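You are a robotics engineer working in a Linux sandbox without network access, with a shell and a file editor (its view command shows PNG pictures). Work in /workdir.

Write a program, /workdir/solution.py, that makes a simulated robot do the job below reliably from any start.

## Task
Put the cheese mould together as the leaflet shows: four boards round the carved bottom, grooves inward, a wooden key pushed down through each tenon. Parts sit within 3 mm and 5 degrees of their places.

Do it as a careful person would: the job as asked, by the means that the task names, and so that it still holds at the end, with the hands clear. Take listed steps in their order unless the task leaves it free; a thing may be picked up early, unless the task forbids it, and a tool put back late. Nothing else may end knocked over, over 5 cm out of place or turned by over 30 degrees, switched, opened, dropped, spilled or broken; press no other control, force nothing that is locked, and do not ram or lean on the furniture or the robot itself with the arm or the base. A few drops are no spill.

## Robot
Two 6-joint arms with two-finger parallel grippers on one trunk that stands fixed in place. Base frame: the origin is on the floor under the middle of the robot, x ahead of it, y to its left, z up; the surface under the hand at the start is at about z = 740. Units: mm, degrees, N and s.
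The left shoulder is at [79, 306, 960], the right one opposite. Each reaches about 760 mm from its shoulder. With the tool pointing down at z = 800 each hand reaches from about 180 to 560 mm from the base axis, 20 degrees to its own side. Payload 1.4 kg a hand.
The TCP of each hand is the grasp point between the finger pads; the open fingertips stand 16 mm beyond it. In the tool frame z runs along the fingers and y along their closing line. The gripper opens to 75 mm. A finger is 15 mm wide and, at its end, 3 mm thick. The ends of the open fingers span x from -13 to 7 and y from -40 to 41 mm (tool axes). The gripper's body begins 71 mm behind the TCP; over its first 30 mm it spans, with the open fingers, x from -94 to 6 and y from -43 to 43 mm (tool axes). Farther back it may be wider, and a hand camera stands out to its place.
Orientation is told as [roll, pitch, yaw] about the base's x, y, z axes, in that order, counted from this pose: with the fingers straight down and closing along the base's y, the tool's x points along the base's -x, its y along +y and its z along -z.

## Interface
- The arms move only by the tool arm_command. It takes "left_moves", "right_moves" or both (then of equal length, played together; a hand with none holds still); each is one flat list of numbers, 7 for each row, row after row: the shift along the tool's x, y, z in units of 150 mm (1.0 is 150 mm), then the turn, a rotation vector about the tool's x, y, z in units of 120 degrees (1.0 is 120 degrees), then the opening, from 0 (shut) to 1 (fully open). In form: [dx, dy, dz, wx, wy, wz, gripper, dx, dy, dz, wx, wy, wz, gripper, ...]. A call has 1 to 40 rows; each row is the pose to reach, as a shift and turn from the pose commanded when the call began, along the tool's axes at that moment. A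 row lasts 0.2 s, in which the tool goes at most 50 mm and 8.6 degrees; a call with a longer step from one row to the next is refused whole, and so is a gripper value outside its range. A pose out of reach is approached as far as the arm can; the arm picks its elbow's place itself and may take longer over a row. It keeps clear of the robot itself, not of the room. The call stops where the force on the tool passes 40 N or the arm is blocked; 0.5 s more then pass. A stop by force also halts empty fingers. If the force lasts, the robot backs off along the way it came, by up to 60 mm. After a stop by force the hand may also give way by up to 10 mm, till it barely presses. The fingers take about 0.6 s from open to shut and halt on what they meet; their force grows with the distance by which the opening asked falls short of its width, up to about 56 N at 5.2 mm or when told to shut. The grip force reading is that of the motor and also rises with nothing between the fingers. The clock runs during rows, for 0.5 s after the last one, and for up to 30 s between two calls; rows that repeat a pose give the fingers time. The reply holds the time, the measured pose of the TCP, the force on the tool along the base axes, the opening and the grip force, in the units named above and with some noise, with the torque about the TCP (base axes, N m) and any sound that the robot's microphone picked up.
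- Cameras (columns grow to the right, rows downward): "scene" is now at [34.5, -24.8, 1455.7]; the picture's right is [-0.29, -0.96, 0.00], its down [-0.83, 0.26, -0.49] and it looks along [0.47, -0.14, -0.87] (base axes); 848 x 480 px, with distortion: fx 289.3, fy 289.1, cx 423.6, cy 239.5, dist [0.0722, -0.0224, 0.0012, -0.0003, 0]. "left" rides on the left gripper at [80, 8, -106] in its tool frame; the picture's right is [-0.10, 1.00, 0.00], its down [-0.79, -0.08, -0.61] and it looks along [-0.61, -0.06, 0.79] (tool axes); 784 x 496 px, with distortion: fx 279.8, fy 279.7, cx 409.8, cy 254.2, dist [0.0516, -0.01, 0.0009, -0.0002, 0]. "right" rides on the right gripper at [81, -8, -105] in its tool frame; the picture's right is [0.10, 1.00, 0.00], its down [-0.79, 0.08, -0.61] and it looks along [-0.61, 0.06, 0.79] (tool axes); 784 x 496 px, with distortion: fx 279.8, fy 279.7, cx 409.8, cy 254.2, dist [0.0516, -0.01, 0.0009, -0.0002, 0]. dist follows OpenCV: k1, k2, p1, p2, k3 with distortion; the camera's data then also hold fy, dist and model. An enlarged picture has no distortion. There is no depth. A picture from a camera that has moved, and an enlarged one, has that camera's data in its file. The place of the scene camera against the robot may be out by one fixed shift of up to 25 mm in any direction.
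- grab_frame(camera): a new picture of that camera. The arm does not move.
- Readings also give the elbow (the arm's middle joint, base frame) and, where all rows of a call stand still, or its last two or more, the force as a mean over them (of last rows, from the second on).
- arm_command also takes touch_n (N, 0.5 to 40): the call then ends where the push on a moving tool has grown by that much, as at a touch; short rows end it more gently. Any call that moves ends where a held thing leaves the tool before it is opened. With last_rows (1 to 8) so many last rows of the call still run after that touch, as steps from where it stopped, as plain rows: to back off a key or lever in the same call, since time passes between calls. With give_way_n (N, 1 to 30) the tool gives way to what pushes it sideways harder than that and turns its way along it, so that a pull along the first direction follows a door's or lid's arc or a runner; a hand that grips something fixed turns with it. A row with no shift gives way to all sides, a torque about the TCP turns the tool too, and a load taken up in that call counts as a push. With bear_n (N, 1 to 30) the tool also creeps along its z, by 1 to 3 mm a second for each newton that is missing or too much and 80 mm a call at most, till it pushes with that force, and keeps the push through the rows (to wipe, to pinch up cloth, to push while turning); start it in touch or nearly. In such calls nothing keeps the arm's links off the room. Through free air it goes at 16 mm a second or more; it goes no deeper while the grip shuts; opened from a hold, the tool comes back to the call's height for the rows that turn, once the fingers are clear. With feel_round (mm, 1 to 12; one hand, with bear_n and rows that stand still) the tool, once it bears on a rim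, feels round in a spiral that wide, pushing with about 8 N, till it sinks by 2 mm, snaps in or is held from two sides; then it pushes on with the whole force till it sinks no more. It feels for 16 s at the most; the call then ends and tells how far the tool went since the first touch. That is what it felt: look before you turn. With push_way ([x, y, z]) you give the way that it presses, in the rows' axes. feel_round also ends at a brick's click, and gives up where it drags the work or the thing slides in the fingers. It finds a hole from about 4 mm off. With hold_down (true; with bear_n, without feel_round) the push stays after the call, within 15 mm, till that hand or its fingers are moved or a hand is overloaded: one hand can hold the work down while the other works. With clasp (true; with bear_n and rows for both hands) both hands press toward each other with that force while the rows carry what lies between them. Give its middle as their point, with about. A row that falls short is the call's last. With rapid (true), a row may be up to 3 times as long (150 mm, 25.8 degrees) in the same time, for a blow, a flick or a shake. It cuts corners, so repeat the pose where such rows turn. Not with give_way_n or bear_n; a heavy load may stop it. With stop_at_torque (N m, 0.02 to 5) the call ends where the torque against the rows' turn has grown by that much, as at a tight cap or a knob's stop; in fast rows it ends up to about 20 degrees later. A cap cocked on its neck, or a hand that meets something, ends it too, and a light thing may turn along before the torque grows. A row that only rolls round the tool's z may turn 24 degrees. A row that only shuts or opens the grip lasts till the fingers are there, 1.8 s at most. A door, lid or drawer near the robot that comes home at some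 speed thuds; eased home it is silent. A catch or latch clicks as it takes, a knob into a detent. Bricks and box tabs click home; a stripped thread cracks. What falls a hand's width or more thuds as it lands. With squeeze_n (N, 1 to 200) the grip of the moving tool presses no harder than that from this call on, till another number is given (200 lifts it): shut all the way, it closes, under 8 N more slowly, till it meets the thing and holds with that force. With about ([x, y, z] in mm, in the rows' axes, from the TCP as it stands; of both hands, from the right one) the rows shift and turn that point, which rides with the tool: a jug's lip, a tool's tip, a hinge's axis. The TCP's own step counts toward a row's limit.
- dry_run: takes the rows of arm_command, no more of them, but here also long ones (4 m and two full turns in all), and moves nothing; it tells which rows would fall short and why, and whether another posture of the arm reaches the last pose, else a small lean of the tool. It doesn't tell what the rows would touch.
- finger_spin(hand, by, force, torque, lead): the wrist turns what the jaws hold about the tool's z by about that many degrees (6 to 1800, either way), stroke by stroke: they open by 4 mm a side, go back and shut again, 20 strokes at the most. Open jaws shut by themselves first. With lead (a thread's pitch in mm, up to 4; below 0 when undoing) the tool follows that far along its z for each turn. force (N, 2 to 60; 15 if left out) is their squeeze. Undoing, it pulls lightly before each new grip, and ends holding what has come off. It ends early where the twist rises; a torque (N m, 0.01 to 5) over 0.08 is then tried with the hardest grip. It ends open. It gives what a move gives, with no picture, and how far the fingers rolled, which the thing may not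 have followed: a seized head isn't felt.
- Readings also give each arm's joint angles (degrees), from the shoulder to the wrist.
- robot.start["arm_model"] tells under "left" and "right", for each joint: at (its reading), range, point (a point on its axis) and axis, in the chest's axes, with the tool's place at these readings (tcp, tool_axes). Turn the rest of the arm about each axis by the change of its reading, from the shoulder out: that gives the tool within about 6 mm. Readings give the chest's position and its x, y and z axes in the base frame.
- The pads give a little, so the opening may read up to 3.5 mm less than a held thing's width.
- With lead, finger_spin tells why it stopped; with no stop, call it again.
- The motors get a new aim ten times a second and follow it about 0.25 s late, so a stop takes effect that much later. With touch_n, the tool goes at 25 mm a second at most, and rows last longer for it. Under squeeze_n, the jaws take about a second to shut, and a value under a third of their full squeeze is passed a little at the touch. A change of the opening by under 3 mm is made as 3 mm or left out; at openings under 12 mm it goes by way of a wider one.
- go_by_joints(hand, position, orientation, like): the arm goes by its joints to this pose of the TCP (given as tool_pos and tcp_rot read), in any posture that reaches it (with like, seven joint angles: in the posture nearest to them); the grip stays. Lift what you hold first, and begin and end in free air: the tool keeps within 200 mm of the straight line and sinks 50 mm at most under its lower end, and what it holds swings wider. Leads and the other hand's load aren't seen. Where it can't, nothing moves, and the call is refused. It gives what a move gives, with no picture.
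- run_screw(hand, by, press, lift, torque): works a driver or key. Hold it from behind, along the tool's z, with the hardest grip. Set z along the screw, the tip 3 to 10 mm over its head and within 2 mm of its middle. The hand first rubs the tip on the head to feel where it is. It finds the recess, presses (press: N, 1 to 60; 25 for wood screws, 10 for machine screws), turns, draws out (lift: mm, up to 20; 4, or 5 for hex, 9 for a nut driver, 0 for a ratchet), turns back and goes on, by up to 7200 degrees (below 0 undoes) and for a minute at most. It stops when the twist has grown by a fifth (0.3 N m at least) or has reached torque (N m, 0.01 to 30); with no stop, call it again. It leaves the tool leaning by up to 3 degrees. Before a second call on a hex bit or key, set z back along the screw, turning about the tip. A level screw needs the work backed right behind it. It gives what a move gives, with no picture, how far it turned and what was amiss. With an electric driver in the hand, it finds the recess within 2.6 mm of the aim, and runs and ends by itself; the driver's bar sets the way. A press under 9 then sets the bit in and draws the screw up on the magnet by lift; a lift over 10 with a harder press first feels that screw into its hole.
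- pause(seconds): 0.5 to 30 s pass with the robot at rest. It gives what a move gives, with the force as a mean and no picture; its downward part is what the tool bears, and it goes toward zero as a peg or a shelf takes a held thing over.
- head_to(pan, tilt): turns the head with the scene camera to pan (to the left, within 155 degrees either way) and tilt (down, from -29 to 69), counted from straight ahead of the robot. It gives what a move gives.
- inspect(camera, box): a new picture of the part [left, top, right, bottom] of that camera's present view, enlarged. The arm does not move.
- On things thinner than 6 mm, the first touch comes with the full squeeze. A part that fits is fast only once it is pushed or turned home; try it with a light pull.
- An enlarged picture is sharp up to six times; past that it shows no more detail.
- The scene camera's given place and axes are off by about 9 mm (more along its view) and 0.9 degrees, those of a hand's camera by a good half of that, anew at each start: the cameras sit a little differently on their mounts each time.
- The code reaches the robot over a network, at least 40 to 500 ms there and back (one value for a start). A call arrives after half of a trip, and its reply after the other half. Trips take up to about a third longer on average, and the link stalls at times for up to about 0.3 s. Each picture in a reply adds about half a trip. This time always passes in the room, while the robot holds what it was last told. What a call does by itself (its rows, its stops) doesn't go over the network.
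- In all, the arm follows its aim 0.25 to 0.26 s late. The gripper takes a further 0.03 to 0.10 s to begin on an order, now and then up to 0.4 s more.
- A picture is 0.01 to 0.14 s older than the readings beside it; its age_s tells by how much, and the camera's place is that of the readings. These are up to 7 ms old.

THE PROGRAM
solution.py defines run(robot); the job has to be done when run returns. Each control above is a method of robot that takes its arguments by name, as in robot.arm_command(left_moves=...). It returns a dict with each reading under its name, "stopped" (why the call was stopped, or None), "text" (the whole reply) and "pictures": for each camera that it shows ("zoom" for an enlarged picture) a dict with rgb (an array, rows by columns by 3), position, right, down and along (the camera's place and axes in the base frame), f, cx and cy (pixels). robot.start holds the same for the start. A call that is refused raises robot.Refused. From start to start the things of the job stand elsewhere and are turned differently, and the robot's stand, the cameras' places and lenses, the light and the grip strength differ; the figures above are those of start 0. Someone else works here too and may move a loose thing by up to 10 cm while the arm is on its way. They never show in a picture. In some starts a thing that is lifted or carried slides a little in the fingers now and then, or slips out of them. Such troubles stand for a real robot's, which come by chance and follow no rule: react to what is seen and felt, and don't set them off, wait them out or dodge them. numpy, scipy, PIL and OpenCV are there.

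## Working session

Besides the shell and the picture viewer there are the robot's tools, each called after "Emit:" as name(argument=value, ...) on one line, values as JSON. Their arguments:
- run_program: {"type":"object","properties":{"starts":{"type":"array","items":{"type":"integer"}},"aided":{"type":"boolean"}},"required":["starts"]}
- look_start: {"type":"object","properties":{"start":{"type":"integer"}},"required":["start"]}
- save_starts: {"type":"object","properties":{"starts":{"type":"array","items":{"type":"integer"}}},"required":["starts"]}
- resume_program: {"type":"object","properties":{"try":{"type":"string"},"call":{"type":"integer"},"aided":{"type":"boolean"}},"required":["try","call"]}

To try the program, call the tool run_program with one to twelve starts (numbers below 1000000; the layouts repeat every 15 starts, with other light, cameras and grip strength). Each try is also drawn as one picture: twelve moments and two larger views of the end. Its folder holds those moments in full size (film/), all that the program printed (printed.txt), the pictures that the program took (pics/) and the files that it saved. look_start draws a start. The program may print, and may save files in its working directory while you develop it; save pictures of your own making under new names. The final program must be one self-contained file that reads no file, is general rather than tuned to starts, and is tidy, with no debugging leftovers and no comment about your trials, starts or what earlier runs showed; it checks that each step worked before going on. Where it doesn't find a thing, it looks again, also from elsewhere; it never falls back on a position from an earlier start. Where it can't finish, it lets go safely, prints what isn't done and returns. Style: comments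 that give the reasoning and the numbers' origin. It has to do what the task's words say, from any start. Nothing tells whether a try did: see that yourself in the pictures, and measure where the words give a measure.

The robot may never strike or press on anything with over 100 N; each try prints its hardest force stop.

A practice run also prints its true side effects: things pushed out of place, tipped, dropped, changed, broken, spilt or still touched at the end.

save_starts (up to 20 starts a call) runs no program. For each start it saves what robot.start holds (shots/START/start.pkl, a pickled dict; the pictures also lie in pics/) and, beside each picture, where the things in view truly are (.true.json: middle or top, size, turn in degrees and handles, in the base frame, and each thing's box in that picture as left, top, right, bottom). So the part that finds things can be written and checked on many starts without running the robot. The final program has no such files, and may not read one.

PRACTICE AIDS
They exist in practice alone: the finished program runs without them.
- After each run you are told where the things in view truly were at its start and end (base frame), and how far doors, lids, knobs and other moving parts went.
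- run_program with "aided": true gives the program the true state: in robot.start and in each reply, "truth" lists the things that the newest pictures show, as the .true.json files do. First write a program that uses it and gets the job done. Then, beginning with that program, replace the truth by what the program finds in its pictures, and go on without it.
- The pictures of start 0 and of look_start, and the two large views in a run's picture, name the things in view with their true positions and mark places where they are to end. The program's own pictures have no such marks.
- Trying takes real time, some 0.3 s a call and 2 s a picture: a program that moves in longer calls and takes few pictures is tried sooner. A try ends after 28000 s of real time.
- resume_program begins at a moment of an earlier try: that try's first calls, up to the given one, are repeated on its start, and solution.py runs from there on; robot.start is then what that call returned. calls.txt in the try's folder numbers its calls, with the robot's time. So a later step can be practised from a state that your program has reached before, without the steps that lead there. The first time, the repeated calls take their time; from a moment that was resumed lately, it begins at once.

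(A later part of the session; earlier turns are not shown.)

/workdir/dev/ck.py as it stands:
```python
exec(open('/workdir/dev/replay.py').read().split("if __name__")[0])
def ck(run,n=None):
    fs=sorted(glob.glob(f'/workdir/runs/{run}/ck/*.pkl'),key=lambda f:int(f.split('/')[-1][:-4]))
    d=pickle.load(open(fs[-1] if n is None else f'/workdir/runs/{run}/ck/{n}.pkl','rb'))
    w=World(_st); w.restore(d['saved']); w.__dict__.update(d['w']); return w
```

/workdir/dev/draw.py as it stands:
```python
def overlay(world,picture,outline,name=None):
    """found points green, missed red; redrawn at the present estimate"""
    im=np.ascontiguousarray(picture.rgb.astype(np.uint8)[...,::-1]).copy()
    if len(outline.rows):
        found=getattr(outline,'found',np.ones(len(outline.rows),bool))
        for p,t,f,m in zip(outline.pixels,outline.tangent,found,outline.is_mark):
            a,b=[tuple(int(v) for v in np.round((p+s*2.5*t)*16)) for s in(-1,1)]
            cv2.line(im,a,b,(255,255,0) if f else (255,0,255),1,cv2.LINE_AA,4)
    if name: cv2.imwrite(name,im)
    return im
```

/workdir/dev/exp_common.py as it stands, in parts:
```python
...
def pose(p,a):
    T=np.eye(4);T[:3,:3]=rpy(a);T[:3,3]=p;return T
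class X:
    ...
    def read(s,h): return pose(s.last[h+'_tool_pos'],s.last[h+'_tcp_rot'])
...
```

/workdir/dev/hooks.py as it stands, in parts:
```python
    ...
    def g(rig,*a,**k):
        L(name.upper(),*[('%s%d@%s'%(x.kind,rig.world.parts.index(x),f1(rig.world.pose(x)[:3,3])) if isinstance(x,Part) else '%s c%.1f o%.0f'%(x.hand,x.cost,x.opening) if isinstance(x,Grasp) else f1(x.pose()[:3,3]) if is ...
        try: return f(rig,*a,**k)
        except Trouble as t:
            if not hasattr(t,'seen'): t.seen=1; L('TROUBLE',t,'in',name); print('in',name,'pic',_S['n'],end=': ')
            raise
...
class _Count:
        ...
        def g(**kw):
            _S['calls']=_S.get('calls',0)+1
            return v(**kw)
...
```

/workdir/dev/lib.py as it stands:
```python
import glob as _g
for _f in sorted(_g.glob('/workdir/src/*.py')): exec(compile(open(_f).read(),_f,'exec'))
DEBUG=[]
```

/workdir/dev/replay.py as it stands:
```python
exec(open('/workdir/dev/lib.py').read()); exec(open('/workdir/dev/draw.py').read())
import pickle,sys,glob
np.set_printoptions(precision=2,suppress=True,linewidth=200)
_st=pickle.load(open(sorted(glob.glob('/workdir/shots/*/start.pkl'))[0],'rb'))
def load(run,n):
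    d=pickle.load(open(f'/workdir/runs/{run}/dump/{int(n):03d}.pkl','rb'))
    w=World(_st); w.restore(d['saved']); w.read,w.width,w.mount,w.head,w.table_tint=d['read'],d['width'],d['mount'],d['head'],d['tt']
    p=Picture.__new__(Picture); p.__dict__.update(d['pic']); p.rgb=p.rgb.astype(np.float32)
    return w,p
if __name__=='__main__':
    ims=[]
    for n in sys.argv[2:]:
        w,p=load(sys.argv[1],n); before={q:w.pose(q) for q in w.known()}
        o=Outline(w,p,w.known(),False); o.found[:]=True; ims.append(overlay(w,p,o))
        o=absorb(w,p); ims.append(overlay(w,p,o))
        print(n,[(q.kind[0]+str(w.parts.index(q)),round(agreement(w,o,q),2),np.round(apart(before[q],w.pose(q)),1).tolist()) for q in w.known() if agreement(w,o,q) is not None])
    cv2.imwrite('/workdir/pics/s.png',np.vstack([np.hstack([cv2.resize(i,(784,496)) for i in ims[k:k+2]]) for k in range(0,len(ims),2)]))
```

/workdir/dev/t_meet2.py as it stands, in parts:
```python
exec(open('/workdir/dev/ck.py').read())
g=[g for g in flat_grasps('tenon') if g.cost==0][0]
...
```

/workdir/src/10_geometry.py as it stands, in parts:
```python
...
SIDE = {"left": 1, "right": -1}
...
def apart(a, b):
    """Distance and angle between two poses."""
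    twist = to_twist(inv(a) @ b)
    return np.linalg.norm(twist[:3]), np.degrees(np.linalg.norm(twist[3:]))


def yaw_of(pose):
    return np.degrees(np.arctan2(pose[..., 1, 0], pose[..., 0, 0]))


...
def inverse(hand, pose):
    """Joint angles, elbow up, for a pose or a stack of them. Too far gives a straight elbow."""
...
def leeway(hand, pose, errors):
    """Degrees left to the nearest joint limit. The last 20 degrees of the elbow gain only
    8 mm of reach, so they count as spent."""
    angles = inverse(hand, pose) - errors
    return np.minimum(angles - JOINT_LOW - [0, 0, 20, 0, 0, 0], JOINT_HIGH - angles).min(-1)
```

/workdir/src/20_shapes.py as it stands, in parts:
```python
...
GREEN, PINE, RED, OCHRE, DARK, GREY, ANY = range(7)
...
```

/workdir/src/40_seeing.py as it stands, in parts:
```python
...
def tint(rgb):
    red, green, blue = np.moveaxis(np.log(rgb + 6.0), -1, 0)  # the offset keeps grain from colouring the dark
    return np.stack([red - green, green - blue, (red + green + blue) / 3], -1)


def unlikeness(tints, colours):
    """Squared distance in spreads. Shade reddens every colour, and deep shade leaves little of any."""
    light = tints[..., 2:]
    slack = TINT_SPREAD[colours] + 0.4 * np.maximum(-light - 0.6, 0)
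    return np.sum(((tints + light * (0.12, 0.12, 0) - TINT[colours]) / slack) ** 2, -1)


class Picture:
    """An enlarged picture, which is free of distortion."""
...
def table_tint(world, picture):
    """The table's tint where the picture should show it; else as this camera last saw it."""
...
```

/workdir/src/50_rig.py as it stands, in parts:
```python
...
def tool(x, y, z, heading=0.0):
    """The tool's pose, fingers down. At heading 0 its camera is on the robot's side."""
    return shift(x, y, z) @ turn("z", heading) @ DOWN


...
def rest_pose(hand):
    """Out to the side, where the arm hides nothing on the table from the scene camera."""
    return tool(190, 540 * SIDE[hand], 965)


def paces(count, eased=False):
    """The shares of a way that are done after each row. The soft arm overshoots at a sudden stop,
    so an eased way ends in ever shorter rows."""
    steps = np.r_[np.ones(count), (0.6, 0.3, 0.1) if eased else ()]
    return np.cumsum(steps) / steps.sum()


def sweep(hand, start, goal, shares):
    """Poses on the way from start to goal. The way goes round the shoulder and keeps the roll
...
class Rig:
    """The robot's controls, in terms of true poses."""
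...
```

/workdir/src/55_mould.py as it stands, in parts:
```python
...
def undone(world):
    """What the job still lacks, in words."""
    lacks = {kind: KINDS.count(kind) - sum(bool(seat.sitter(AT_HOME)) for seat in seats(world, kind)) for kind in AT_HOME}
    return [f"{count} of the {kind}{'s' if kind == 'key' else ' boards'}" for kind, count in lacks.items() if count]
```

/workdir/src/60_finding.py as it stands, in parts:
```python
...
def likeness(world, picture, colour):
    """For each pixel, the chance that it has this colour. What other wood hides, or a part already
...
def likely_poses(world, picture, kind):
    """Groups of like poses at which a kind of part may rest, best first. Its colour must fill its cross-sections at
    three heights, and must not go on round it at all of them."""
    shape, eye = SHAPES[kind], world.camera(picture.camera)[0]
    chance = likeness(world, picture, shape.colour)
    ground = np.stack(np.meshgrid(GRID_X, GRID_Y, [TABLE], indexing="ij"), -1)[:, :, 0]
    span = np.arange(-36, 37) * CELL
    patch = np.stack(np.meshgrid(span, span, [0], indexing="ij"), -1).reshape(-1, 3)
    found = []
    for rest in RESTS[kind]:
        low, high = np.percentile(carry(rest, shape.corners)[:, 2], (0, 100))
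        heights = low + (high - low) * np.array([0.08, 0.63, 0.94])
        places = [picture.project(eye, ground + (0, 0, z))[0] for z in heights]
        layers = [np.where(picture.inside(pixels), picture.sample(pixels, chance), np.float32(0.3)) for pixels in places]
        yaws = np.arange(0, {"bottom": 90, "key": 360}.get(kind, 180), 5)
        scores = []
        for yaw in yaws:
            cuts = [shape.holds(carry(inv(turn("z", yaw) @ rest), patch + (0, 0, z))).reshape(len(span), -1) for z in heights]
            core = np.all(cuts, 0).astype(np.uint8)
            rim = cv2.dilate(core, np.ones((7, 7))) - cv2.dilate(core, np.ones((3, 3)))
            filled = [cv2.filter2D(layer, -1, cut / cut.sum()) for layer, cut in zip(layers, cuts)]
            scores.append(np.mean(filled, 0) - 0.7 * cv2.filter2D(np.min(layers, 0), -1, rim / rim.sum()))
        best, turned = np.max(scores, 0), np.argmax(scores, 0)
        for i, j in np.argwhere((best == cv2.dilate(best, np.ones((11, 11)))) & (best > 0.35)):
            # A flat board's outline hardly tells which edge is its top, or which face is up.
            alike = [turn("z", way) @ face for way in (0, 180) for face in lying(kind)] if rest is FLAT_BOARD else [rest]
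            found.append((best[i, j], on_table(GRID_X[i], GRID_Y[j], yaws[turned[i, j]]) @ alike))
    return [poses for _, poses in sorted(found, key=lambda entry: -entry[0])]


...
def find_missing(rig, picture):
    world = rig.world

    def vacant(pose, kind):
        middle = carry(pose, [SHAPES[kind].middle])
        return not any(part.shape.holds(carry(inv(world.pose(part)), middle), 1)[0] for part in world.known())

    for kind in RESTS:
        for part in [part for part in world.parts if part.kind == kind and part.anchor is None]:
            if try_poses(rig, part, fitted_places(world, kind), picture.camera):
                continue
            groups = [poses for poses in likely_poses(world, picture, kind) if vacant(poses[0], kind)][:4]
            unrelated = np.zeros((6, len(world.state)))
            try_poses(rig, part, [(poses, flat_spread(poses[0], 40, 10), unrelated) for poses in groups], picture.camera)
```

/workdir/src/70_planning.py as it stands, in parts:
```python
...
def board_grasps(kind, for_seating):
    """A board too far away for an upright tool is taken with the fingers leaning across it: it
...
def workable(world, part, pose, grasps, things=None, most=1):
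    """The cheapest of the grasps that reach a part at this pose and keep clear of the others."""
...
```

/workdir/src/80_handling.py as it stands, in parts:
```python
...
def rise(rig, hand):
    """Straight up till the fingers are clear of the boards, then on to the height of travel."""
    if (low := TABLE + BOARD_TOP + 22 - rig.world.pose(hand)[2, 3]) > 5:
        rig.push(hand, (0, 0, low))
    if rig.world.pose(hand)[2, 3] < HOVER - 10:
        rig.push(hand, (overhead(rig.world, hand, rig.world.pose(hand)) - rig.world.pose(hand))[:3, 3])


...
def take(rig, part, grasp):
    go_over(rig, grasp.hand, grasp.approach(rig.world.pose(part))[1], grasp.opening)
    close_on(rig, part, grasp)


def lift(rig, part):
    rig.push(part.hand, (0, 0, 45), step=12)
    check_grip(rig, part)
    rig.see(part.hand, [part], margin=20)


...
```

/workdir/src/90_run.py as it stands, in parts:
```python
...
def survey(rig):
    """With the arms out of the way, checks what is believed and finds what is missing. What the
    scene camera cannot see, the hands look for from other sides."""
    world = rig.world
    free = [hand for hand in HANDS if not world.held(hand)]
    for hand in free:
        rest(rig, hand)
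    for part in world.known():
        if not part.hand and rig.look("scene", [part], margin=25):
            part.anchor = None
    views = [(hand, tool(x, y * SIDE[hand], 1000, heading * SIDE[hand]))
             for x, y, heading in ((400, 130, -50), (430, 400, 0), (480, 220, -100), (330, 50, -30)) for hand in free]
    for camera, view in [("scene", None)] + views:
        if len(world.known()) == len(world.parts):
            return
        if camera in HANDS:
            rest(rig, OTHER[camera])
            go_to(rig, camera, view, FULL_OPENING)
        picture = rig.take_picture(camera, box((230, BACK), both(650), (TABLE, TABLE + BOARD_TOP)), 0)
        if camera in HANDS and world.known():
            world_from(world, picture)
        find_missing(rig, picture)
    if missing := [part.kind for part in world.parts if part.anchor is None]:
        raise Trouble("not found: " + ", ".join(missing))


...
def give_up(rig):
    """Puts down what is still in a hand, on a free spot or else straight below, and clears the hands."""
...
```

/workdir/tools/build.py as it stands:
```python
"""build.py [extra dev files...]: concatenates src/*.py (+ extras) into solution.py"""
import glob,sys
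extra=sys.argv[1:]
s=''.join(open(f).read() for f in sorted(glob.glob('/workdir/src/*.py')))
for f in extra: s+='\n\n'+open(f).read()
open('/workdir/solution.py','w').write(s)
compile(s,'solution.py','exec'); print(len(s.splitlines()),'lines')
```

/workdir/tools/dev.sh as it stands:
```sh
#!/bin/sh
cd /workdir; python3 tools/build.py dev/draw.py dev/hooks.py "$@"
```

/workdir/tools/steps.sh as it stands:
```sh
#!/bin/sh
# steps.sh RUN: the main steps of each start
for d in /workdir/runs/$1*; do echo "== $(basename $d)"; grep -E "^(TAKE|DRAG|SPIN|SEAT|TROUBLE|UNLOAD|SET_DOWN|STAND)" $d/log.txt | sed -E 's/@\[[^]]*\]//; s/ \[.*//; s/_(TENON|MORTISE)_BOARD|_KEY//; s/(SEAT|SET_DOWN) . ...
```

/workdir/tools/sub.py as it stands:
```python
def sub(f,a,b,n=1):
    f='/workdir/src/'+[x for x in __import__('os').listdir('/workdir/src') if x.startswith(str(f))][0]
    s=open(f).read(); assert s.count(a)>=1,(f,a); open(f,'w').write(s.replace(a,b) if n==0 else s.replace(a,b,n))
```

```bash
cd /workdir; du -sh runs; find runs/026_* -type f | wc -l; find runs/026_* -type f | head; find runs/023_start74 runs/025_start74 -maxdepth 1 | head -30; ls runs/023_start74/ck | head -3; ls runs/023_start74/dump | wc -l; ls shots | head -3; ls shots/0; df -h /workdir | tail -1; diff -r src /tmp/src_026 && echo same
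```

```text
2.4G	runs
0
runs/023_start74
runs/023_start74/ov
runs/023_start74/ck
runs/023_start74/dump
runs/025_start74
runs/025_start74/ov
runs/025_start74/ck
0
0
1
10
pics
start.pkl
/dev/vda        252G  4.2G   78G   6% /
Only in src: 10_geometry.py
Only in src: 20_shapes.py
Only in src: 30_world.py
Only in src: 40_seeing.py
Only in src: 50_rig.py
Only in src: 55_mould.py
Only in src: 60_finding.py
Only in src: 70_planning.py
Only in src: 80_handling.py
Only in src: 85_seating.py
Only in src: 90_run.py
```

```bash
cd /workdir; du -sh runs/* | sort -h | tail -8; ls runs/*/log.txt 2>/dev/null | tail -3; ls runs/*/ck/*.pkl 2>/dev/null | tail -2; wc -l src/* | tail -1; grep -n "places = \[\] if" src/90_run.py; cp solution.py /tmp/sol_before.py; sh tools/dev.sh; cmp solution.py /tmp/sol_before.py && echo "build identical"; mkdir -p backup; cp -r src backup/src_026
```

```text
105M	runs/020_start51
122M	runs/018_start34
140M	runs/017_start34
176M	runs/017_start17
220M	runs/019_start17
243M	runs/020_start45
244M	runs/020_start48
267M	runs/020_start46
runs/021_start70/log.txt
runs/021_start71/log.txt
runs/021_start72/log.txt
runs/021_start72/ck/82.pkl
runs/021_start72/ck/93.pkl
  2048 total
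123:    places = [] if part.kind == "key" or is_flat(part) else board_places(on_table(SITE_X, 0, 0), part.kind)
2148 lines
build identical
```

```bash
cd /workdir; cat > dev/t_views.py <<'E'
exec(open('/workdir/dev/lib.py').read())
np.set_printoptions(precision=0,suppress=True,linewidth=200)
for x, y, heading in ((400, 130, -50), (430, 400, 0), (480, 220, -100), (330, 50, -30)):
    for z in (1000,970,950):
        v=tool(x,y,z,heading); s=sweep('left',rest_pose('left'),v,paces(10))
        print(x,y,z,heading,inverse('left',v),'leeway %.0f'%leeway('left',v,0),'way %.0f'%leeway('left',s,0).min())
for v in (rest_pose('left'),tool(380,200,960),tool(380,60,930,-60)): print(inverse('left',v),leeway('left',v,0))
E
python3 dev/t_views.py
```

```text
400 130 1000 -50 [-29.  37.  51.  92.   0.  21.] leeway -4 way -4
400 130 970 -50 [-29.  35.  61.  84.   0.  21.] leeway 4 way 4
400 130 950 -50 [-29.  34.  67.  79.   0.  21.] leeway 9 way 9
430 400 1000 0 [14. 39. 48. 93.  0. 14.] leeway -5 way -5
430 400 970 0 [14. 36. 59. 85.  0. 14.] leeway 3 way 3
430 400 950 0 [14. 36. 64. 80.  0. 14.] leeway 8 way 8
480 220 1000 -100 [-17.  40.  45.  95.   0.  83.] leeway -7 way -7
480 220 970 -100 [-17.  38.  57.  86.   0.  83.] leeway 2 way 2
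480 220 950 -100 [-17.  37.  62.  81.   0.  83.] leeway 7 way 7
330 50 1000 -30 [-41.  34.  56.  90.  -0. -11.] leeway -2 way -2
330 50 970 -30 [-41.  32.  66.  82.  -0. -11.] leeway 6 way 6
330 50 950 -30 [-41.  32.  71.  78.  -0. -11.] leeway 10 way 10
[ 54.   5. 102.  72.   0.  54.] 15.746294202001863
[-15.  23.  81.  76.  -0. -15.] 12.172190043681567
[-39.  40.  62.  78.   0.  21.] 10.124266988067475
```

Emit:
run_program(starts=[93,97])

```text
start 93: the program ran to its end; ended at 817 s after 542 calls; force stops 0; side effects: none; picture: runs/027_start93/film.png
truly, at the start (base frame, mm): carved mould bottom middle [478.0, -123.0, 751.0], turned 144.0 degrees; tenon board middle [607.0, -182.0, 772.0], turned -100.0 degrees; mortise board middle [520.0, 27.0, 772.0], turned 179.0 degrees; tenon board middle [406.0, -319.0, 772.0], turned -155.0 degrees; mortise board middle [535.0, -441.0, 772.0], turned -171.0 degrees; wooden key middle [502.0, 95.0, 773.0], turned -90.0 degrees; wooden key middle [562.0, 95.0, 773.0], turned -90.0 degrees; wooden key middle [502.0, -495.0, 773.0], turned -90.0 degrees; wooden key middle [562.0, -495.0, 773.0], turned -90.0 degrees
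truly, at the end (base frame, mm): carved mould bottom middle [347.0, -19.0, 751.0], turned 176.0 degrees; tenon board middle [414.0, -23.0, 772.0], turned 86.0 degrees; mortise board middle [352.0, 48.0, 772.0], turned 176.0 degrees; tenon board middle [280.0, -14.0, 772.0], turned -94.0 degrees; mortise board middle [342.0, -86.0, 772.0], turned -4.0 degrees; wooden key middle [420.0, 58.0, 794.0], turned 176.0 degrees; wooden key middle [285.0, 66.0, 794.0], turned 176.0 degrees; wooden key middle [407.0, -104.0, 794.0], turned 176.0 degrees; wooden key middle [274.0, -95.0, 794.0], turned 176.0 degrees
The mould is together.
real 859 s, 251 pictures

start 97: the program ran to its end; ended at 806 s after 526 calls; force stops 0; side effects: none; picture: runs/027_start97/film.png
truly, at the start (base frame, mm): carved mould bottom middle [355.0, -2.0, 751.0], turned -45.0 degrees; tenon board middle [565.0, 137.0, 772.0], turned 110.0 degrees; mortise board middle [323.0, 199.0, 772.0], turned 49.0 degrees; tenon board middle [519.0, -90.0, 772.0], turned -123.0 degrees; mortise board middle [644.0, -300.0, 772.0], turned -70.0 degrees; wooden key middle [452.0, 295.0, 773.0], turned -90.0 degrees; wooden key middle [512.0, 295.0, 773.0], turned -90.0 degrees; wooden key middle [452.0, -295.0, 773.0], turned -90.0 degrees; wooden key middle [512.0, -295.0, 773.0], turned -90.0 degrees
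truly, at the end (base frame, mm): carved mould bottom middle [343.0, 33.0, 751.0], turned -4.0 degrees; tenon board middle [409.0, 27.0, 772.0], turned 87.0 degrees; mortise board middle [346.0, 101.0, 772.0], turned 175.0 degrees; tenon board middle [276.0, 39.0, 772.0], turned -93.0 degrees; mortise board middle [338.0, -35.0, 772.0], turned -5.0 degrees; wooden key middle [414.0, 109.0, 794.0], turned 177.0 degrees; wooden key middle [280.0, 120.0, 794.0], turned 178.0 degrees; wooden key middle [404.0, -54.0, 794.0], turned 175.0 degrees; wooden key middle [271.0, -42.0, 794.0], turned 176.0 degrees
in survey pic 19: Looking again: the left arm stopped: row 17 (row 17: joint 4 at its end (1 is at the shoulder); short by 22.0 mm and 2.0 degrees).
in set_down pic 51: Looking again: the right arm stopped: stopped in row 5 (right hand): the held thing left the tool; the commanded pose is now the measured one.
The mould is together.
real 861 s, 254 pictures
```

```bash
cd /workdir; cp -r runs/027_start97/log.txt /tmp/l97.txt; head -60 runs/027_start97/log.txt | cut -c1-150; sh tools/steps.sh 027
```

```text
CHECKPOINT 2
SECURE
SURVEY
  mv left 22 t8 [188.3 539.9 964.3] lag [-1.7 -0.1 -0.7] F [1.8 1.1 0.6] w 74.9  
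  mv right 21 t14 [190.7 -540.8 965.0] lag [0.7 -0.8 0.0] F [1.9 -1.2 0.6] w 74.9  
  pic 2 scene b0:0.99
  pic 3 scene b0:0.97 m3:0.93
  pic 4 scene m4:0.16
  pic 5 scene m4:0.13
  pic 6 scene m4:0.25
  pic 7 scene m4:0.25
  pic 8 scene t1:0.98
  pic 9 scene b0:0.75 t1:0.94 t2:0.70
  pic 10 scene b0:0.89 t1:0.92 t2:0.28
  pic 10 scene b0:0.89 t1:0.92 t2:0.26
  pic 10 scene b0:0.82 t1:0.92 t2:0.20
  pic 10 scene b0:0.75 t1:0.92 t2:0.21
  pic 11 scene t2:0.09
  pic 12 scene t2:0.10
  pic 13 scene t2:0.84 h5:0.87
  pic 14 scene t1:0.96 m3:0.85 h6:0.85
  pic 15 scene t2:0.91 h5:0.87 k7:0.90
  pic 16 scene t2:0.87 h5:0.96 k7:0.86 k8:0.76
  pic 17 scene t1:0.96 m3:0.85 h6:0.85 k8:0.90
  pic 18 scene t2:0.90 h5:0.96 k7:0.86 k9:0.80
  pic 19 scene t1:0.96 h6:0.94 k8:0.85 k10:0.89
  mv left 23 t42 [425.8 177.5 995.5] lag [2.8 0.1 -1.1] F [8.0 -2.7 2.8] w 74.9  
TROUBLE the left arm stopped: row 17 (row 17: joint 4 at its end (1 is at the shoulder); short by 22.0 mm and 2.0 degrees) in survey
CHECKPOINT 27
SECURE
SURVEY
  mv left 22 t48 [189.9 539.3 964.8] lag [-0.1 -0.7 -0.2] F [1.9 2.5 0.4] w 74.9  
  pic 20 scene b0:0.99 m3:0.92
  pic 21 scene t1:0.98 t2:0.93 h6:0.84 k8:0.86 k10:0.87
  pic 22 scene b0:0.82 t1:0.93 t2:0.94
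  pic 23 scene b0:0.97 m3:0.93 h6:0.89
  pic 24 scene t2:0.87 h5:0.96 k7:0.86 k9:0.89
  pic 25 scene t1:0.96 m3:0.85 h6:0.95 k8:0.94 k10:0.89
  pic 26 scene t2:0.92 h5:0.96 k7:0.86 k9:0.89
  pic 27 scene t1:0.96 m3:0.85 h6:0.95 k8:0.90 k10:0.89
  pic 28 scene t2:0.87 h5:0.96 k7:0.86 k9:0.85
  pic 29 scene t1:0.96 h6:0.94 k8:0.85 k10:0.89
  pic 31 scene t2:0.70 m4:0.70 h5:0.86 k9:0.91
  pic 32 scene t2:0.77 m4:0.25 h5:0.87 k9:0.93
  pic 32 scene t2:0.77 m4:0.17 h5:0.87 k9:0.93
  pic 32 scene t2:0.77 m4:0.20 h5:0.87 k9:0.93
  pic 32 scene t2:0.77 m4:0.23 h5:0.87 k9:0.93
  pic 33 scene t1:0.93 m4:0.15
  pic 34 scene m4:0.33
CALIBRATE left
  mv left 20 t65 [379.7 199.5 960.5] lag [-0.3 -0.5 0.5] F [-2.1 0.9 -0.6] w 74.9  
  pic 35 left b0:0.99 t1:0.83 t2:0.88 m3:0.79 m4:0.69 h5:0.86 h6:0.87
  pic 36 left 
  mv left 15 t70 [381.1 61.5 931.2] lag [0.8 1.4 1.5] F [-2.3 3.3 -0.3] w 30.4  
  pic 37 left b0:0.98 t1:0.96 t2:0.87
  pic 38 left 
  pic 39 left b0:0.98 t1:0.96 t2:0.87
CALIBRATE right
  mv left 27 t79 [191.6 541.0 964.6] lag [1.6 1.0 -0.6] F [1.3 0.6 0.2] w 30.4  
  mv right 20 t84 [379.6 -199.1 961.4] lag [-0.4 0.9 1.4] F [-1.9 -1.0 -0.4] w 74.9  
== 027_start93
m3 L c1.6;SET_DOWN;DRAG;SPIN;SPIN;SPIN;t2 R c0.2;SEAT;t1 R c2.6;SEAT;m3 L c0.9;SEAT;m4 R c1.0;SET_DOWN;m4 R c0.9;SEAT;k7 L c0.0;SEAT;k9 R c0.0;SEAT;k8 L c1.0;SEAT;k10 R c2.0;SEAT;
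== 027_start97
TROUBLE the L arm stopped: row 17 (row 17: joint 4 at its end (1 is at;m3 R c2.0;SET_DOWN;TROUBLE the R arm stopped: stopped in row 5 (right hand): the held thi;SPIN;SPIN;SPIN;t1 L c1.2;SEAT;t2 R c1.2;SEAT;m3 L c3.3;SEAT;m4 R c6.3;SEAT;k7 R c0.0;SEAT;k8 L c0.0;SEAT;k9 R c0.0;SEAT;k10 L c0.0;SEAT;
```

```bash
cd /workdir; ls runs/027_start97/pics | head -8; python3 - <<'E'
import cv2,glob,numpy as np
r='/workdir/runs/027_start97/'
ps=sorted(glob.glob(r+'pics/*zoom*.png'))
print(len(ps),ps[:3])
a=[cv2.resize(cv2.imread(ps[0]),(784,444))]+[cv2.resize(cv2.imread(r+'ov/%03d.jpg'%n),(784,444)) for n in (31,9,35)]
cv2.imwrite('/workdir/pics/s.png',np.vstack([np.hstack(a[:2]),np.hstack(a[2:])]))
E
```

```text
000_left.json
000_left.png
000_right.json
000_right.png
000_scene.json
000_scene.png
002_scene.json
002_scene.png
254 ['/workdir/runs/027_start97/pics/009_zoom.png', '/workdir/runs/027_start97/pics/010_zoom.png', '/workdir/runs/027_start97/pics/011_zoom.png']
```

View /workdir/pics/s.png

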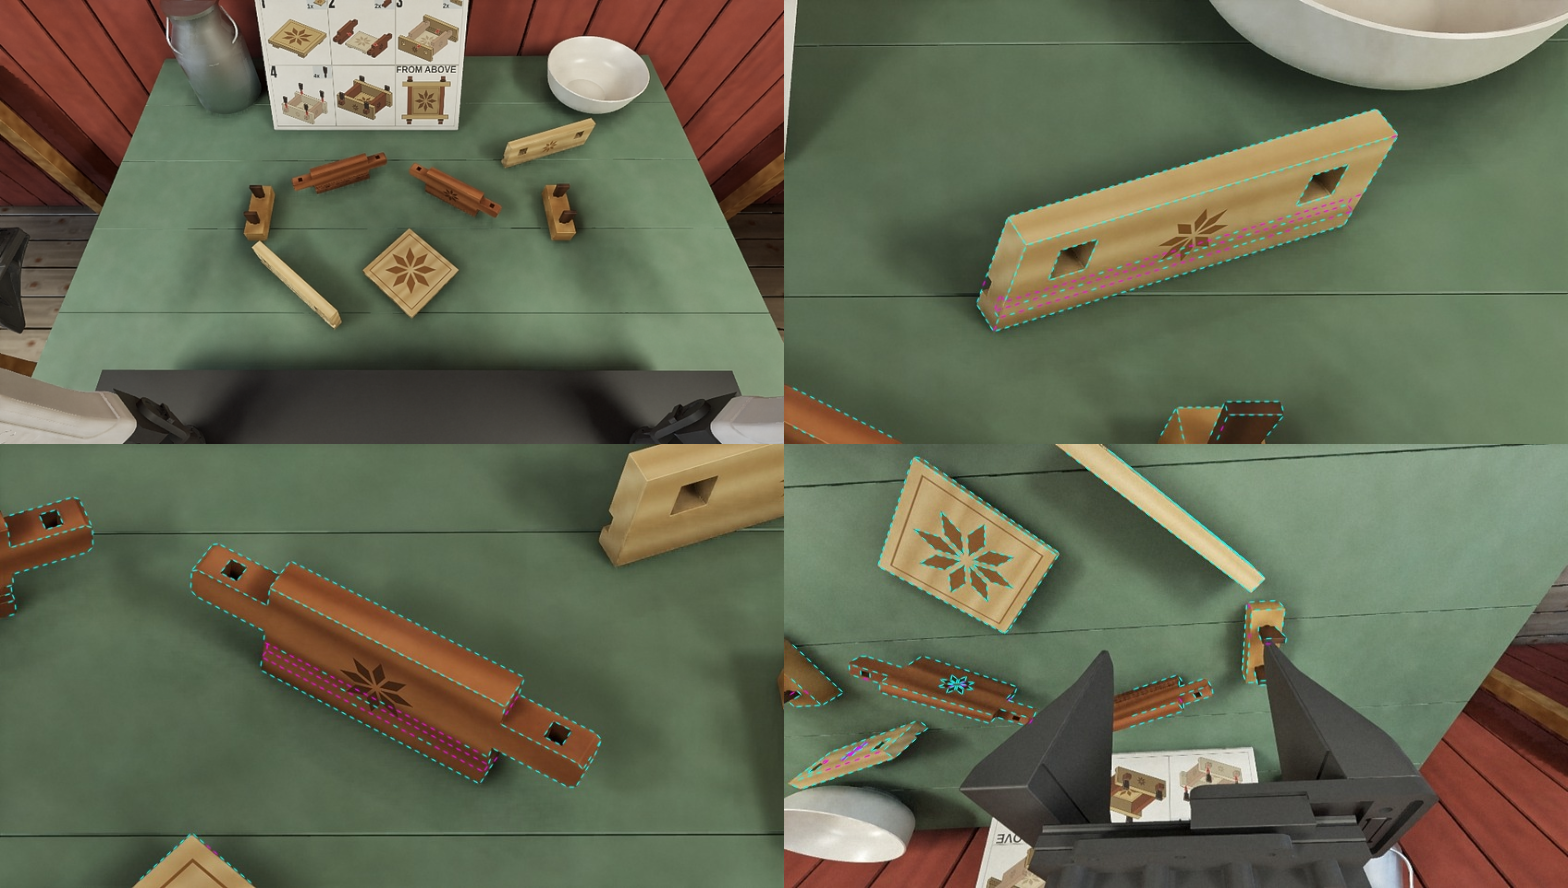

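```bash
cd /workdir; cat dev/t_find.py | head -50; cat runs/027_start97/pics/009_zoom.json | head -c 600; ls shots
```

```text
import sys; __name__='x'
exec(open('/workdir/dev/t_fit.py').read())
class Fake(Rig):
    def __init__(s,st,log): s.world=World(st); s.log=log
    def take_picture(s,cam,pts,margin=0):
        best=None
        for e in s.log[1:]:
            if e[1]!='scene': continue
            p=Picture('scene',e[2]); s.world.head=p.given; u=p.project(s.world.camera('scene')[0],np.mean(pts,0)[None])[0][0]
            d=np.linalg.norm(u-p.size/2)
            if best is None or d<best[0]: best=(d,e)
        return feed(s.world,best[1] if best[0]<200 else s.log[0])
stars=[]
for f in logs():
    st,truth,log=pickle.load(open(f,'rb')); r=Fake(st,log); w=r.world; T=true_parts(truth); s=f.split('start')[1][:2]; DEBUG.clear(); t=time.time()
    find_missing(r,feed(w,log[0])); t=time.time()-t
    out=[]
    for p in w.parts:
        if p.anchor is None: out.append(p.kind+' MISSING'); continue
        k,P=min([x for x in T if x[0]==p.kind],key=lambda x:apart(x[1],p.anchor)[0]); d,a=apart(P,p.anchor)
        if p.kind in('tenon','mortise'): out.append('%s %.0f/%.0f*%.1f'%(k[0],d,a,p.star))
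        elif p.kind!='key' or d>25: out.append('%s %.0f'%(k[0],d))
    print(s,' '.join(out),'t%.0f'%t,'|',' '.join(('%s%s'%(d[0][0],d[1][:4]) if isinstance(d[1],list) else '%.2f'%(d[1] or -1)) for d in DEBUG if len(d)==2).replace('0.','.').replace(', ',' '))
    stars+=[(d[0].kind[0],round(float(d[1]),2)) for d in DEBUG if len(d)==4]
for k in 'tm': print(k,sorted(x[1] for x in stars if x[0]==k)[::2])
{"position": [39.6, 0.2, 1456.8], "right": [0.0017, -1.0, 0.0], "down": [-0.8657, -0.0015, -0.5005], "along": [0.5005, 0.0009, -0.8657], "f": 441.3, "cx": 422.5, "cy": 245.1, "age_s": 0.021}0
1
10
11
12
13
14
2
3
4
5
6
7
8
9
```

```bash
cd /workdir; cat > dev/t_like.py <<'E'
exec(open('/workdir/dev/ck.py').read())
import json
r='/workdir/runs/027_start97/'
d=json.load(open(r+'pics/009_zoom.json')); d['rgb']=cv2.imread(r+'pics/009_zoom.png')[...,::-1]
p=Picture('scene',d); w=ck('027_start97',27)
for q in w.parts:
    if q.kind not in('bottom',) and q is not w.parts[3]: q.anchor=None
src=open('/workdir/src/60_finding.py').read().replace('return [poses for _, poses in sorted(found, key=lambda entry: -entry[0])]','return sorted(found, key=lambda entry: -entry[0])')
exec(src)
for s,poses in likely_poses(w,p,'mortise')[:10]: print('%.2f'%s,len(poses),poses[0][:3,3],'%.0f'%yaw_of(poses[0]))
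c=likeness(w,p,PINE); cv2.imwrite('/workdir/pics/s.png',np.vstack([d['rgb'][...,::-1],np.dstack([c*255]*3)]).astype(np.uint8))
t=tint(cv2.GaussianBlur(p.rgb,(0,0),0.8))-table_tint(w,p)
for u,v in((590,157),(580,160),(610,150),(320,305)): print(t[v,u],c[v,u],[round(float(unlikeness(t[v,u],np.array(n))),1) for n in range(6)])
E
python3 dev/t_like.py
```

```text
0.71 1 [ 625. -328.  740.] 110
0.63 1 [190. 611. 740.] 0
0.61 1 [703. 170. 740.] 90
0.61 4 [674. -46. 749.] 90
0.61 4 [190. 667. 749.] 0
0.61 4 [ 609.93 -338.94  749.  ] 110
0.60 1 [670.   2. 740.] 90
0.60 1 [700. -43. 740.] 90
0.60 1 [670. -37. 740.] 90
0.60 1 [670.  71. 740.] 90
[0.35 0.18 0.23] 0.7714027 [52.4, 0.1, 5.4, 1.8, 7.4, 37.9]
[0.3  0.15 0.35] 0.8476884 [45.3, 0.1, 6.9, 2.8, 8.9, 33.8]
[0.33 0.22 0.22] 0.74436766 [51.6, 0.4, 6.0, 1.5, 8.5, 39.5]
[0.26 0.03 0.59] 0.3 [38.8, 0.8, 9.2, 6.2, 11.1, 27.2]
```

View /workdir/pics/s.png

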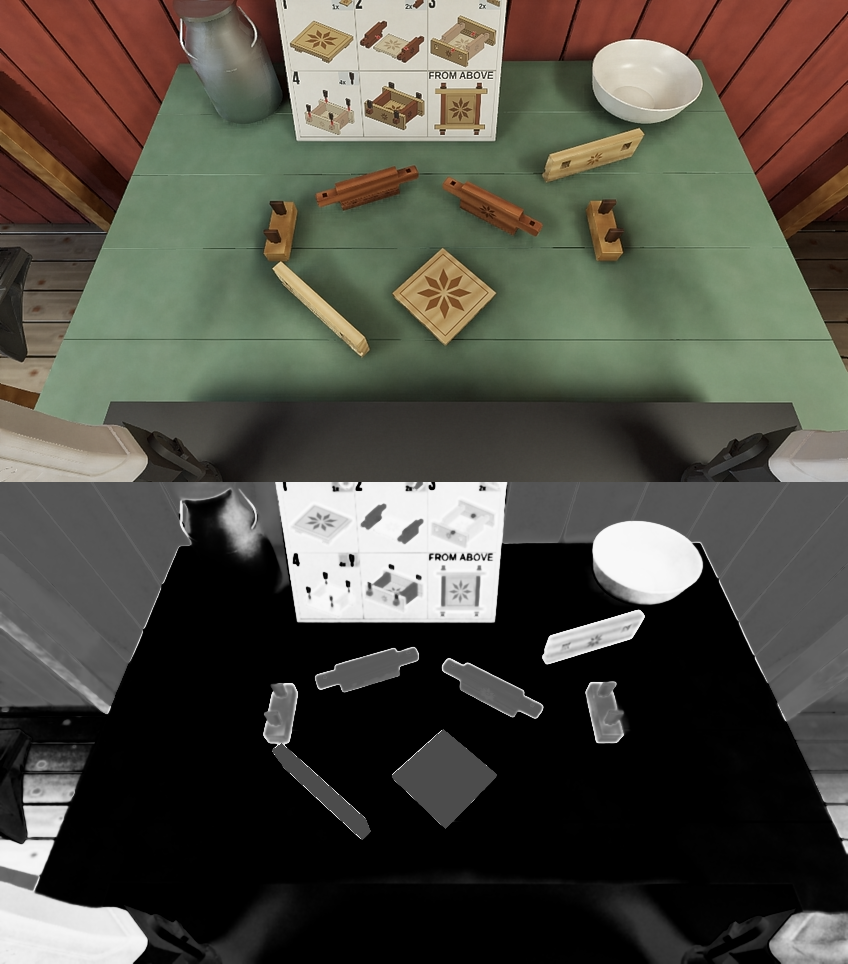

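```bash
cd /workdir; python3 - <<'E'
import cv2,glob,numpy as np
r='/workdir/runs/027_start97/'
a=[cv2.resize(cv2.imread(r+'ov/%03d.jpg'%n),(560,317)) for n in (4,5,6,7)]
cv2.imwrite('/workdir/pics/s.png',np.vstack([np.hstack(a[:2]),np.hstack(a[2:])]))
E
```

```text
(no output)
```

View /workdir/pics/s.png

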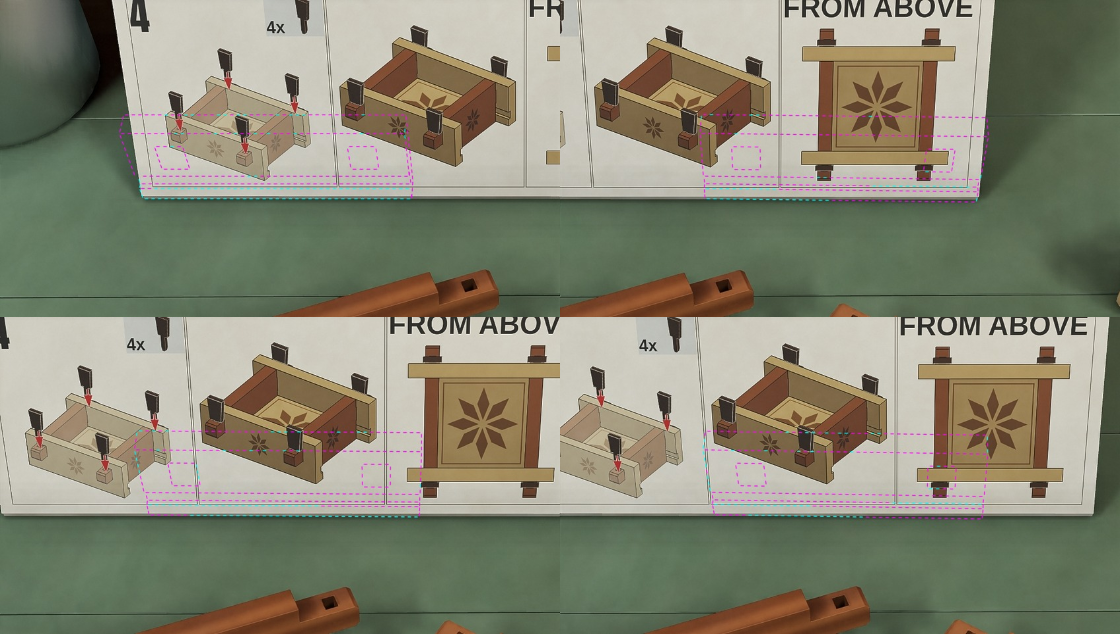

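```bash
cd /workdir; python3 - <<'E'
exec(open('/workdir/tools/sub.py').read())
sub(60,'''            groups = [poses for poses in likely_poses(world, picture, kind) if vacant(poses[0], kind)][:4]
''','''            # The leaflet and the bowl are nearly as pale as pine, and make for some false guesses.
            groups = [poses for poses in likely_poses(world, picture, kind) if vacant(poses[0], kind)][:10]
''')
sub(90,'tool(x, y * SIDE[hand], 1000, heading * SIDE[hand])','tool(x, y * SIDE[hand], 945, heading * SIDE[hand])')
E
grep -n "CHECKPOINT\|^TAKE" runs/027_start97/log.txt | head -24
cat > dev/exp_search.py <<'E'
# dev only: the scene camera is not allowed to find two forgotten parts; then the safe let-go is exercised
_fm=find_missing
def find_missing(rig,picture):
    if picture.camera!='scene': _fm(rig,picture)
def run(robot):
    robot=_Count(robot); rig=Rig(robot); w=rig.world
    lost=[w.parts[4],w.parts[8],w.parts[2]]; was=[w.pose(p) for p in lost]
    for p in lost: p.anchor=None
    try: survey(rig)
    except Trouble as t: print(t)
    for p,q in zip(lost,was): print(p.kind,None if p.anchor is None else np.round(apart(w.pose(p),q),1))
    part=w.parts[1]; g=workable(w,part,w.pose(part),board_grasps('tenon',False))[0]
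    take(rig,part,g); lift(rig,part); rise(rig,g.hand)
    give_up(rig); print(undone(w))
E
```

```text
1:CHECKPOINT 2
29:CHECKPOINT 27
72:CHECKPOINT 60
73:TAKE mortise3@[309.8 199.8 740.0] right c2.0 o38
96:CHECKPOINT 81
160:CHECKPOINT 138
161:TAKE tenon1@[553.8 143.0 740.0] left c1.2 o38
202:CHECKPOINT 171
203:TAKE tenon2@[510.8 -84.3 740.0] right c1.2 o38
245:CHECKPOINT 207
246:TAKE mortise3@[319.3 -210.4 740.0] left c3.3 o57
326:CHECKPOINT 277
327:TAKE mortise4@[643.9 -286.9 740.0] right c6.3 o66
420:CHECKPOINT 355
421:TAKE key7@[452.3 -287.0 741.8] right c0.0 o30
468:CHECKPOINT 393
469:TAKE key8@[435.8 304.2 742.0] left c0.0 o30
516:CHECKPOINT 431
517:TAKE key9@[512.0 -285.3 741.6] right c0.0 o30
564:CHECKPOINT 470
565:TAKE key10@[494.9 306.3 741.9] left c0.0 o30
615:CHECKPOINT 512Traceback (most recent call last):
  File "<stdin>", line 1, in <module>
FileNotFoundError: [Errno 2] No such file or directory: '/workdir/tools/sub.py'
```

```bash
cd /workdir; ls -la tools dev
```

```text
dev:
total 140
drwxr-xr-x  2 agent agent  4096 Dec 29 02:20 .
drwxr-xr-x 10 agent agent  4096 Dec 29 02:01 ..
-rw-r--r--  1 agent agent   532 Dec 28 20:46 a_lag.py
-rw-r--r--  1 agent agent   681 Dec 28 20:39 a_lag2.py
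-rw-r--r--  1 agent agent 13019 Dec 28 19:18 ba0.pkl
-rw-r--r--  1 agent agent 13019 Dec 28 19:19 ba1.pkl
-rw-r--r--  1 agent agent   352 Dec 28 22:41 ck.py
-rw-r--r--  1 agent agent   582 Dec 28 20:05 draw.py
-rw-r--r--  1 agent agent  2309 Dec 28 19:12 exp_common.py
-rw-r--r--  1 agent agent   640 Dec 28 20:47 exp_lag.py
-rw-r--r--  1 agent agent   715 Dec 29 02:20 exp_search.py
-rw-r--r--  1 agent agent  1565 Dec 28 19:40 exp_survey.py
-rw-r--r--  1 agent agent  4408 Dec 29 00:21 hooks.py
-rw-r--r--  1 agent agent   116 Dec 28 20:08 lib.py
-rw-r--r--  1 agent agent  7776 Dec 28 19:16 measure.py
-rw-r--r--  1 agent agent   707 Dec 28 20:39 plot.py
-rw-r--r--  1 agent agent  1166 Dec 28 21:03 replay.py
-rw-r--r--  1 agent agent   859 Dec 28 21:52 sil.py
-rw-r--r--  1 agent agent  1360 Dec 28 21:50 t_agree.py
-rw-r--r--  1 agent agent   572 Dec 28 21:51 t_agree2.py
-rw-r--r--  1 agent agent  1487 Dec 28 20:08 t_find.py
-rw-r--r--  1 agent agent  2664 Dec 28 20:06 t_fit.py
-rw-r--r--  1 agent agent   947 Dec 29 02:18 t_like.py
-rw-r--r--  1 agent agent  2430 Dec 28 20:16 t_plan.py
-rw-r--r--  1 agent agent  1021 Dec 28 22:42 t_stray.py
-rw-r--r--  1 agent agent  1030 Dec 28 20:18 t_trunk.py
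-rw-r--r--  1 agent agent   526 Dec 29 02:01 t_views.py

tools:
total 24
drwxr-xr-x  2 agent agent 4096 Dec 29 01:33 .
drwxr-xr-x 10 agent agent 4096 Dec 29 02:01 ..
-rw-r--r--  1 agent agent  347 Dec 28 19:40 build.py
-rwxr-xr-x  1 agent agent   76 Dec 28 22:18 dev.sh
-rw-r--r--  1 agent agent  452 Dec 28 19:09 sheet.py
-rwxr-xr-x  1 agent agent  405 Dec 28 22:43 steps.sh
```

```bash
cd /workdir; cat > tools/sub.py <<'E'
import glob
def sub(n,old,new):
    f=glob.glob(f'/workdir/src/{n}_*.py')[0]; s=open(f).read()
    assert s.count(old)==1,(s.count(old),old[:80])
    open(f,'w').write(s.replace(old,new))
E
grep -c "spare.max(initial=0)" src/70_planning.py; grep -c "the other hand$" src/70_planning.py; grep -n "shift(-44" src/70_planning.py | cut -c1-60
python3 - <<'E'
exec(open('/workdir/tools/sub.py').read())
sub(60,'''            groups = [poses for poses in likely_poses(world, picture, kind) if vacant(poses[0], kind)][:4]
''','''            # The leaflet and the bowl are nearly as pale as pine, and make for some false guesses.
            groups = [poses for poses in likely_poses(world, picture, kind) if vacant(poses[0], kind)][:10]
''')
sub(90,'tool(x, y * SIDE[hand], 1000, heading * SIDE[hand])','tool(x, y * SIDE[hand], 945, heading * SIDE[hand])')
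E
echo "027_start97 138" > dev/resume.txt; sh tools/dev.sh dev/exp_search.py
```

```text
1
1
141:    spot, opening = (shift(z=KEY_GRIP), 30) if kind == "
2165 lines
```

Emit:
resume_program(try="027_start97", call=138)

```text
start 97: the program ran to its end; ended at 341 s after 67 calls; force stops 0; side effects: none; picture: runs/028_start97/film.png
truly, at the start (base frame, mm): carved mould bottom middle [355.0, -2.0, 751.0], turned -45.0 degrees; tenon board middle [565.0, 137.0, 772.0], turned 110.0 degrees; mortise board middle [323.0, 199.0, 772.0], turned 49.0 degrees; tenon board middle [519.0, -90.0, 772.0], turned -123.0 degrees; mortise board middle [644.0, -300.0, 772.0], turned -70.0 degrees; wooden key middle [452.0, 295.0, 773.0], turned -90.0 degrees; wooden key middle [512.0, 295.0, 773.0], turned -90.0 degrees; wooden key middle [452.0, -295.0, 773.0], turned -90.0 degrees; wooden key middle [512.0, -295.0, 773.0], turned -90.0 degrees
truly, at the end (base frame, mm): carved mould bottom middle [346.0, 31.0, 751.0], turned -4.0 degrees; tenon board middle [541.0, 142.0, 772.0], turned 134.0 degrees; mortise board middle [322.0, -213.0, 772.0], turned 30.0 degrees; tenon board middle [519.0, -90.0, 772.0], turned -123.0 degrees; mortise board middle [644.0, -300.0, 772.0], turned -70.0 degrees; wooden key middle [452.0, 295.0, 773.0], turned -90.0 degrees; wooden key middle [512.0, 295.0, 773.0], turned -90.0 degrees; wooden key middle [452.0, -295.0, 773.0], turned -90.0 degrees; wooden key middle [512.0, -295.0, 773.0], turned -90.0 degrees
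mortise [3.4 0.3]
key [3.8 1.6]
tenon [2.8 0.3]
['2 of the tenon boards', '2 of the mortise boards', '4 of the keys']
```

```bash
cd /workdir; grep -v "pic\|mv" runs/028_start97/log.txt; grep -c pic runs/028_start97/log.txt; sh tools/dev.sh; cp -r src backup/src_029
```

```text
SURVEY
CHECKPOINT 176
TAKE tenon1@[551.7 145.7 740.0] left c1.2 o38
LIFT tenon1@[553.5 145.7 740.0]
GIVE_UP
CHECKPOINT 190
SECURE
PARK tenon1@[528.5 152.3 850.2]
SET_DOWN tenon1@[528.5 152.3 850.2]
RELEASE tenon1@[529.3 151.1 739.5]
CHECKPOINT 205
SECURE
48
2149 lines
```

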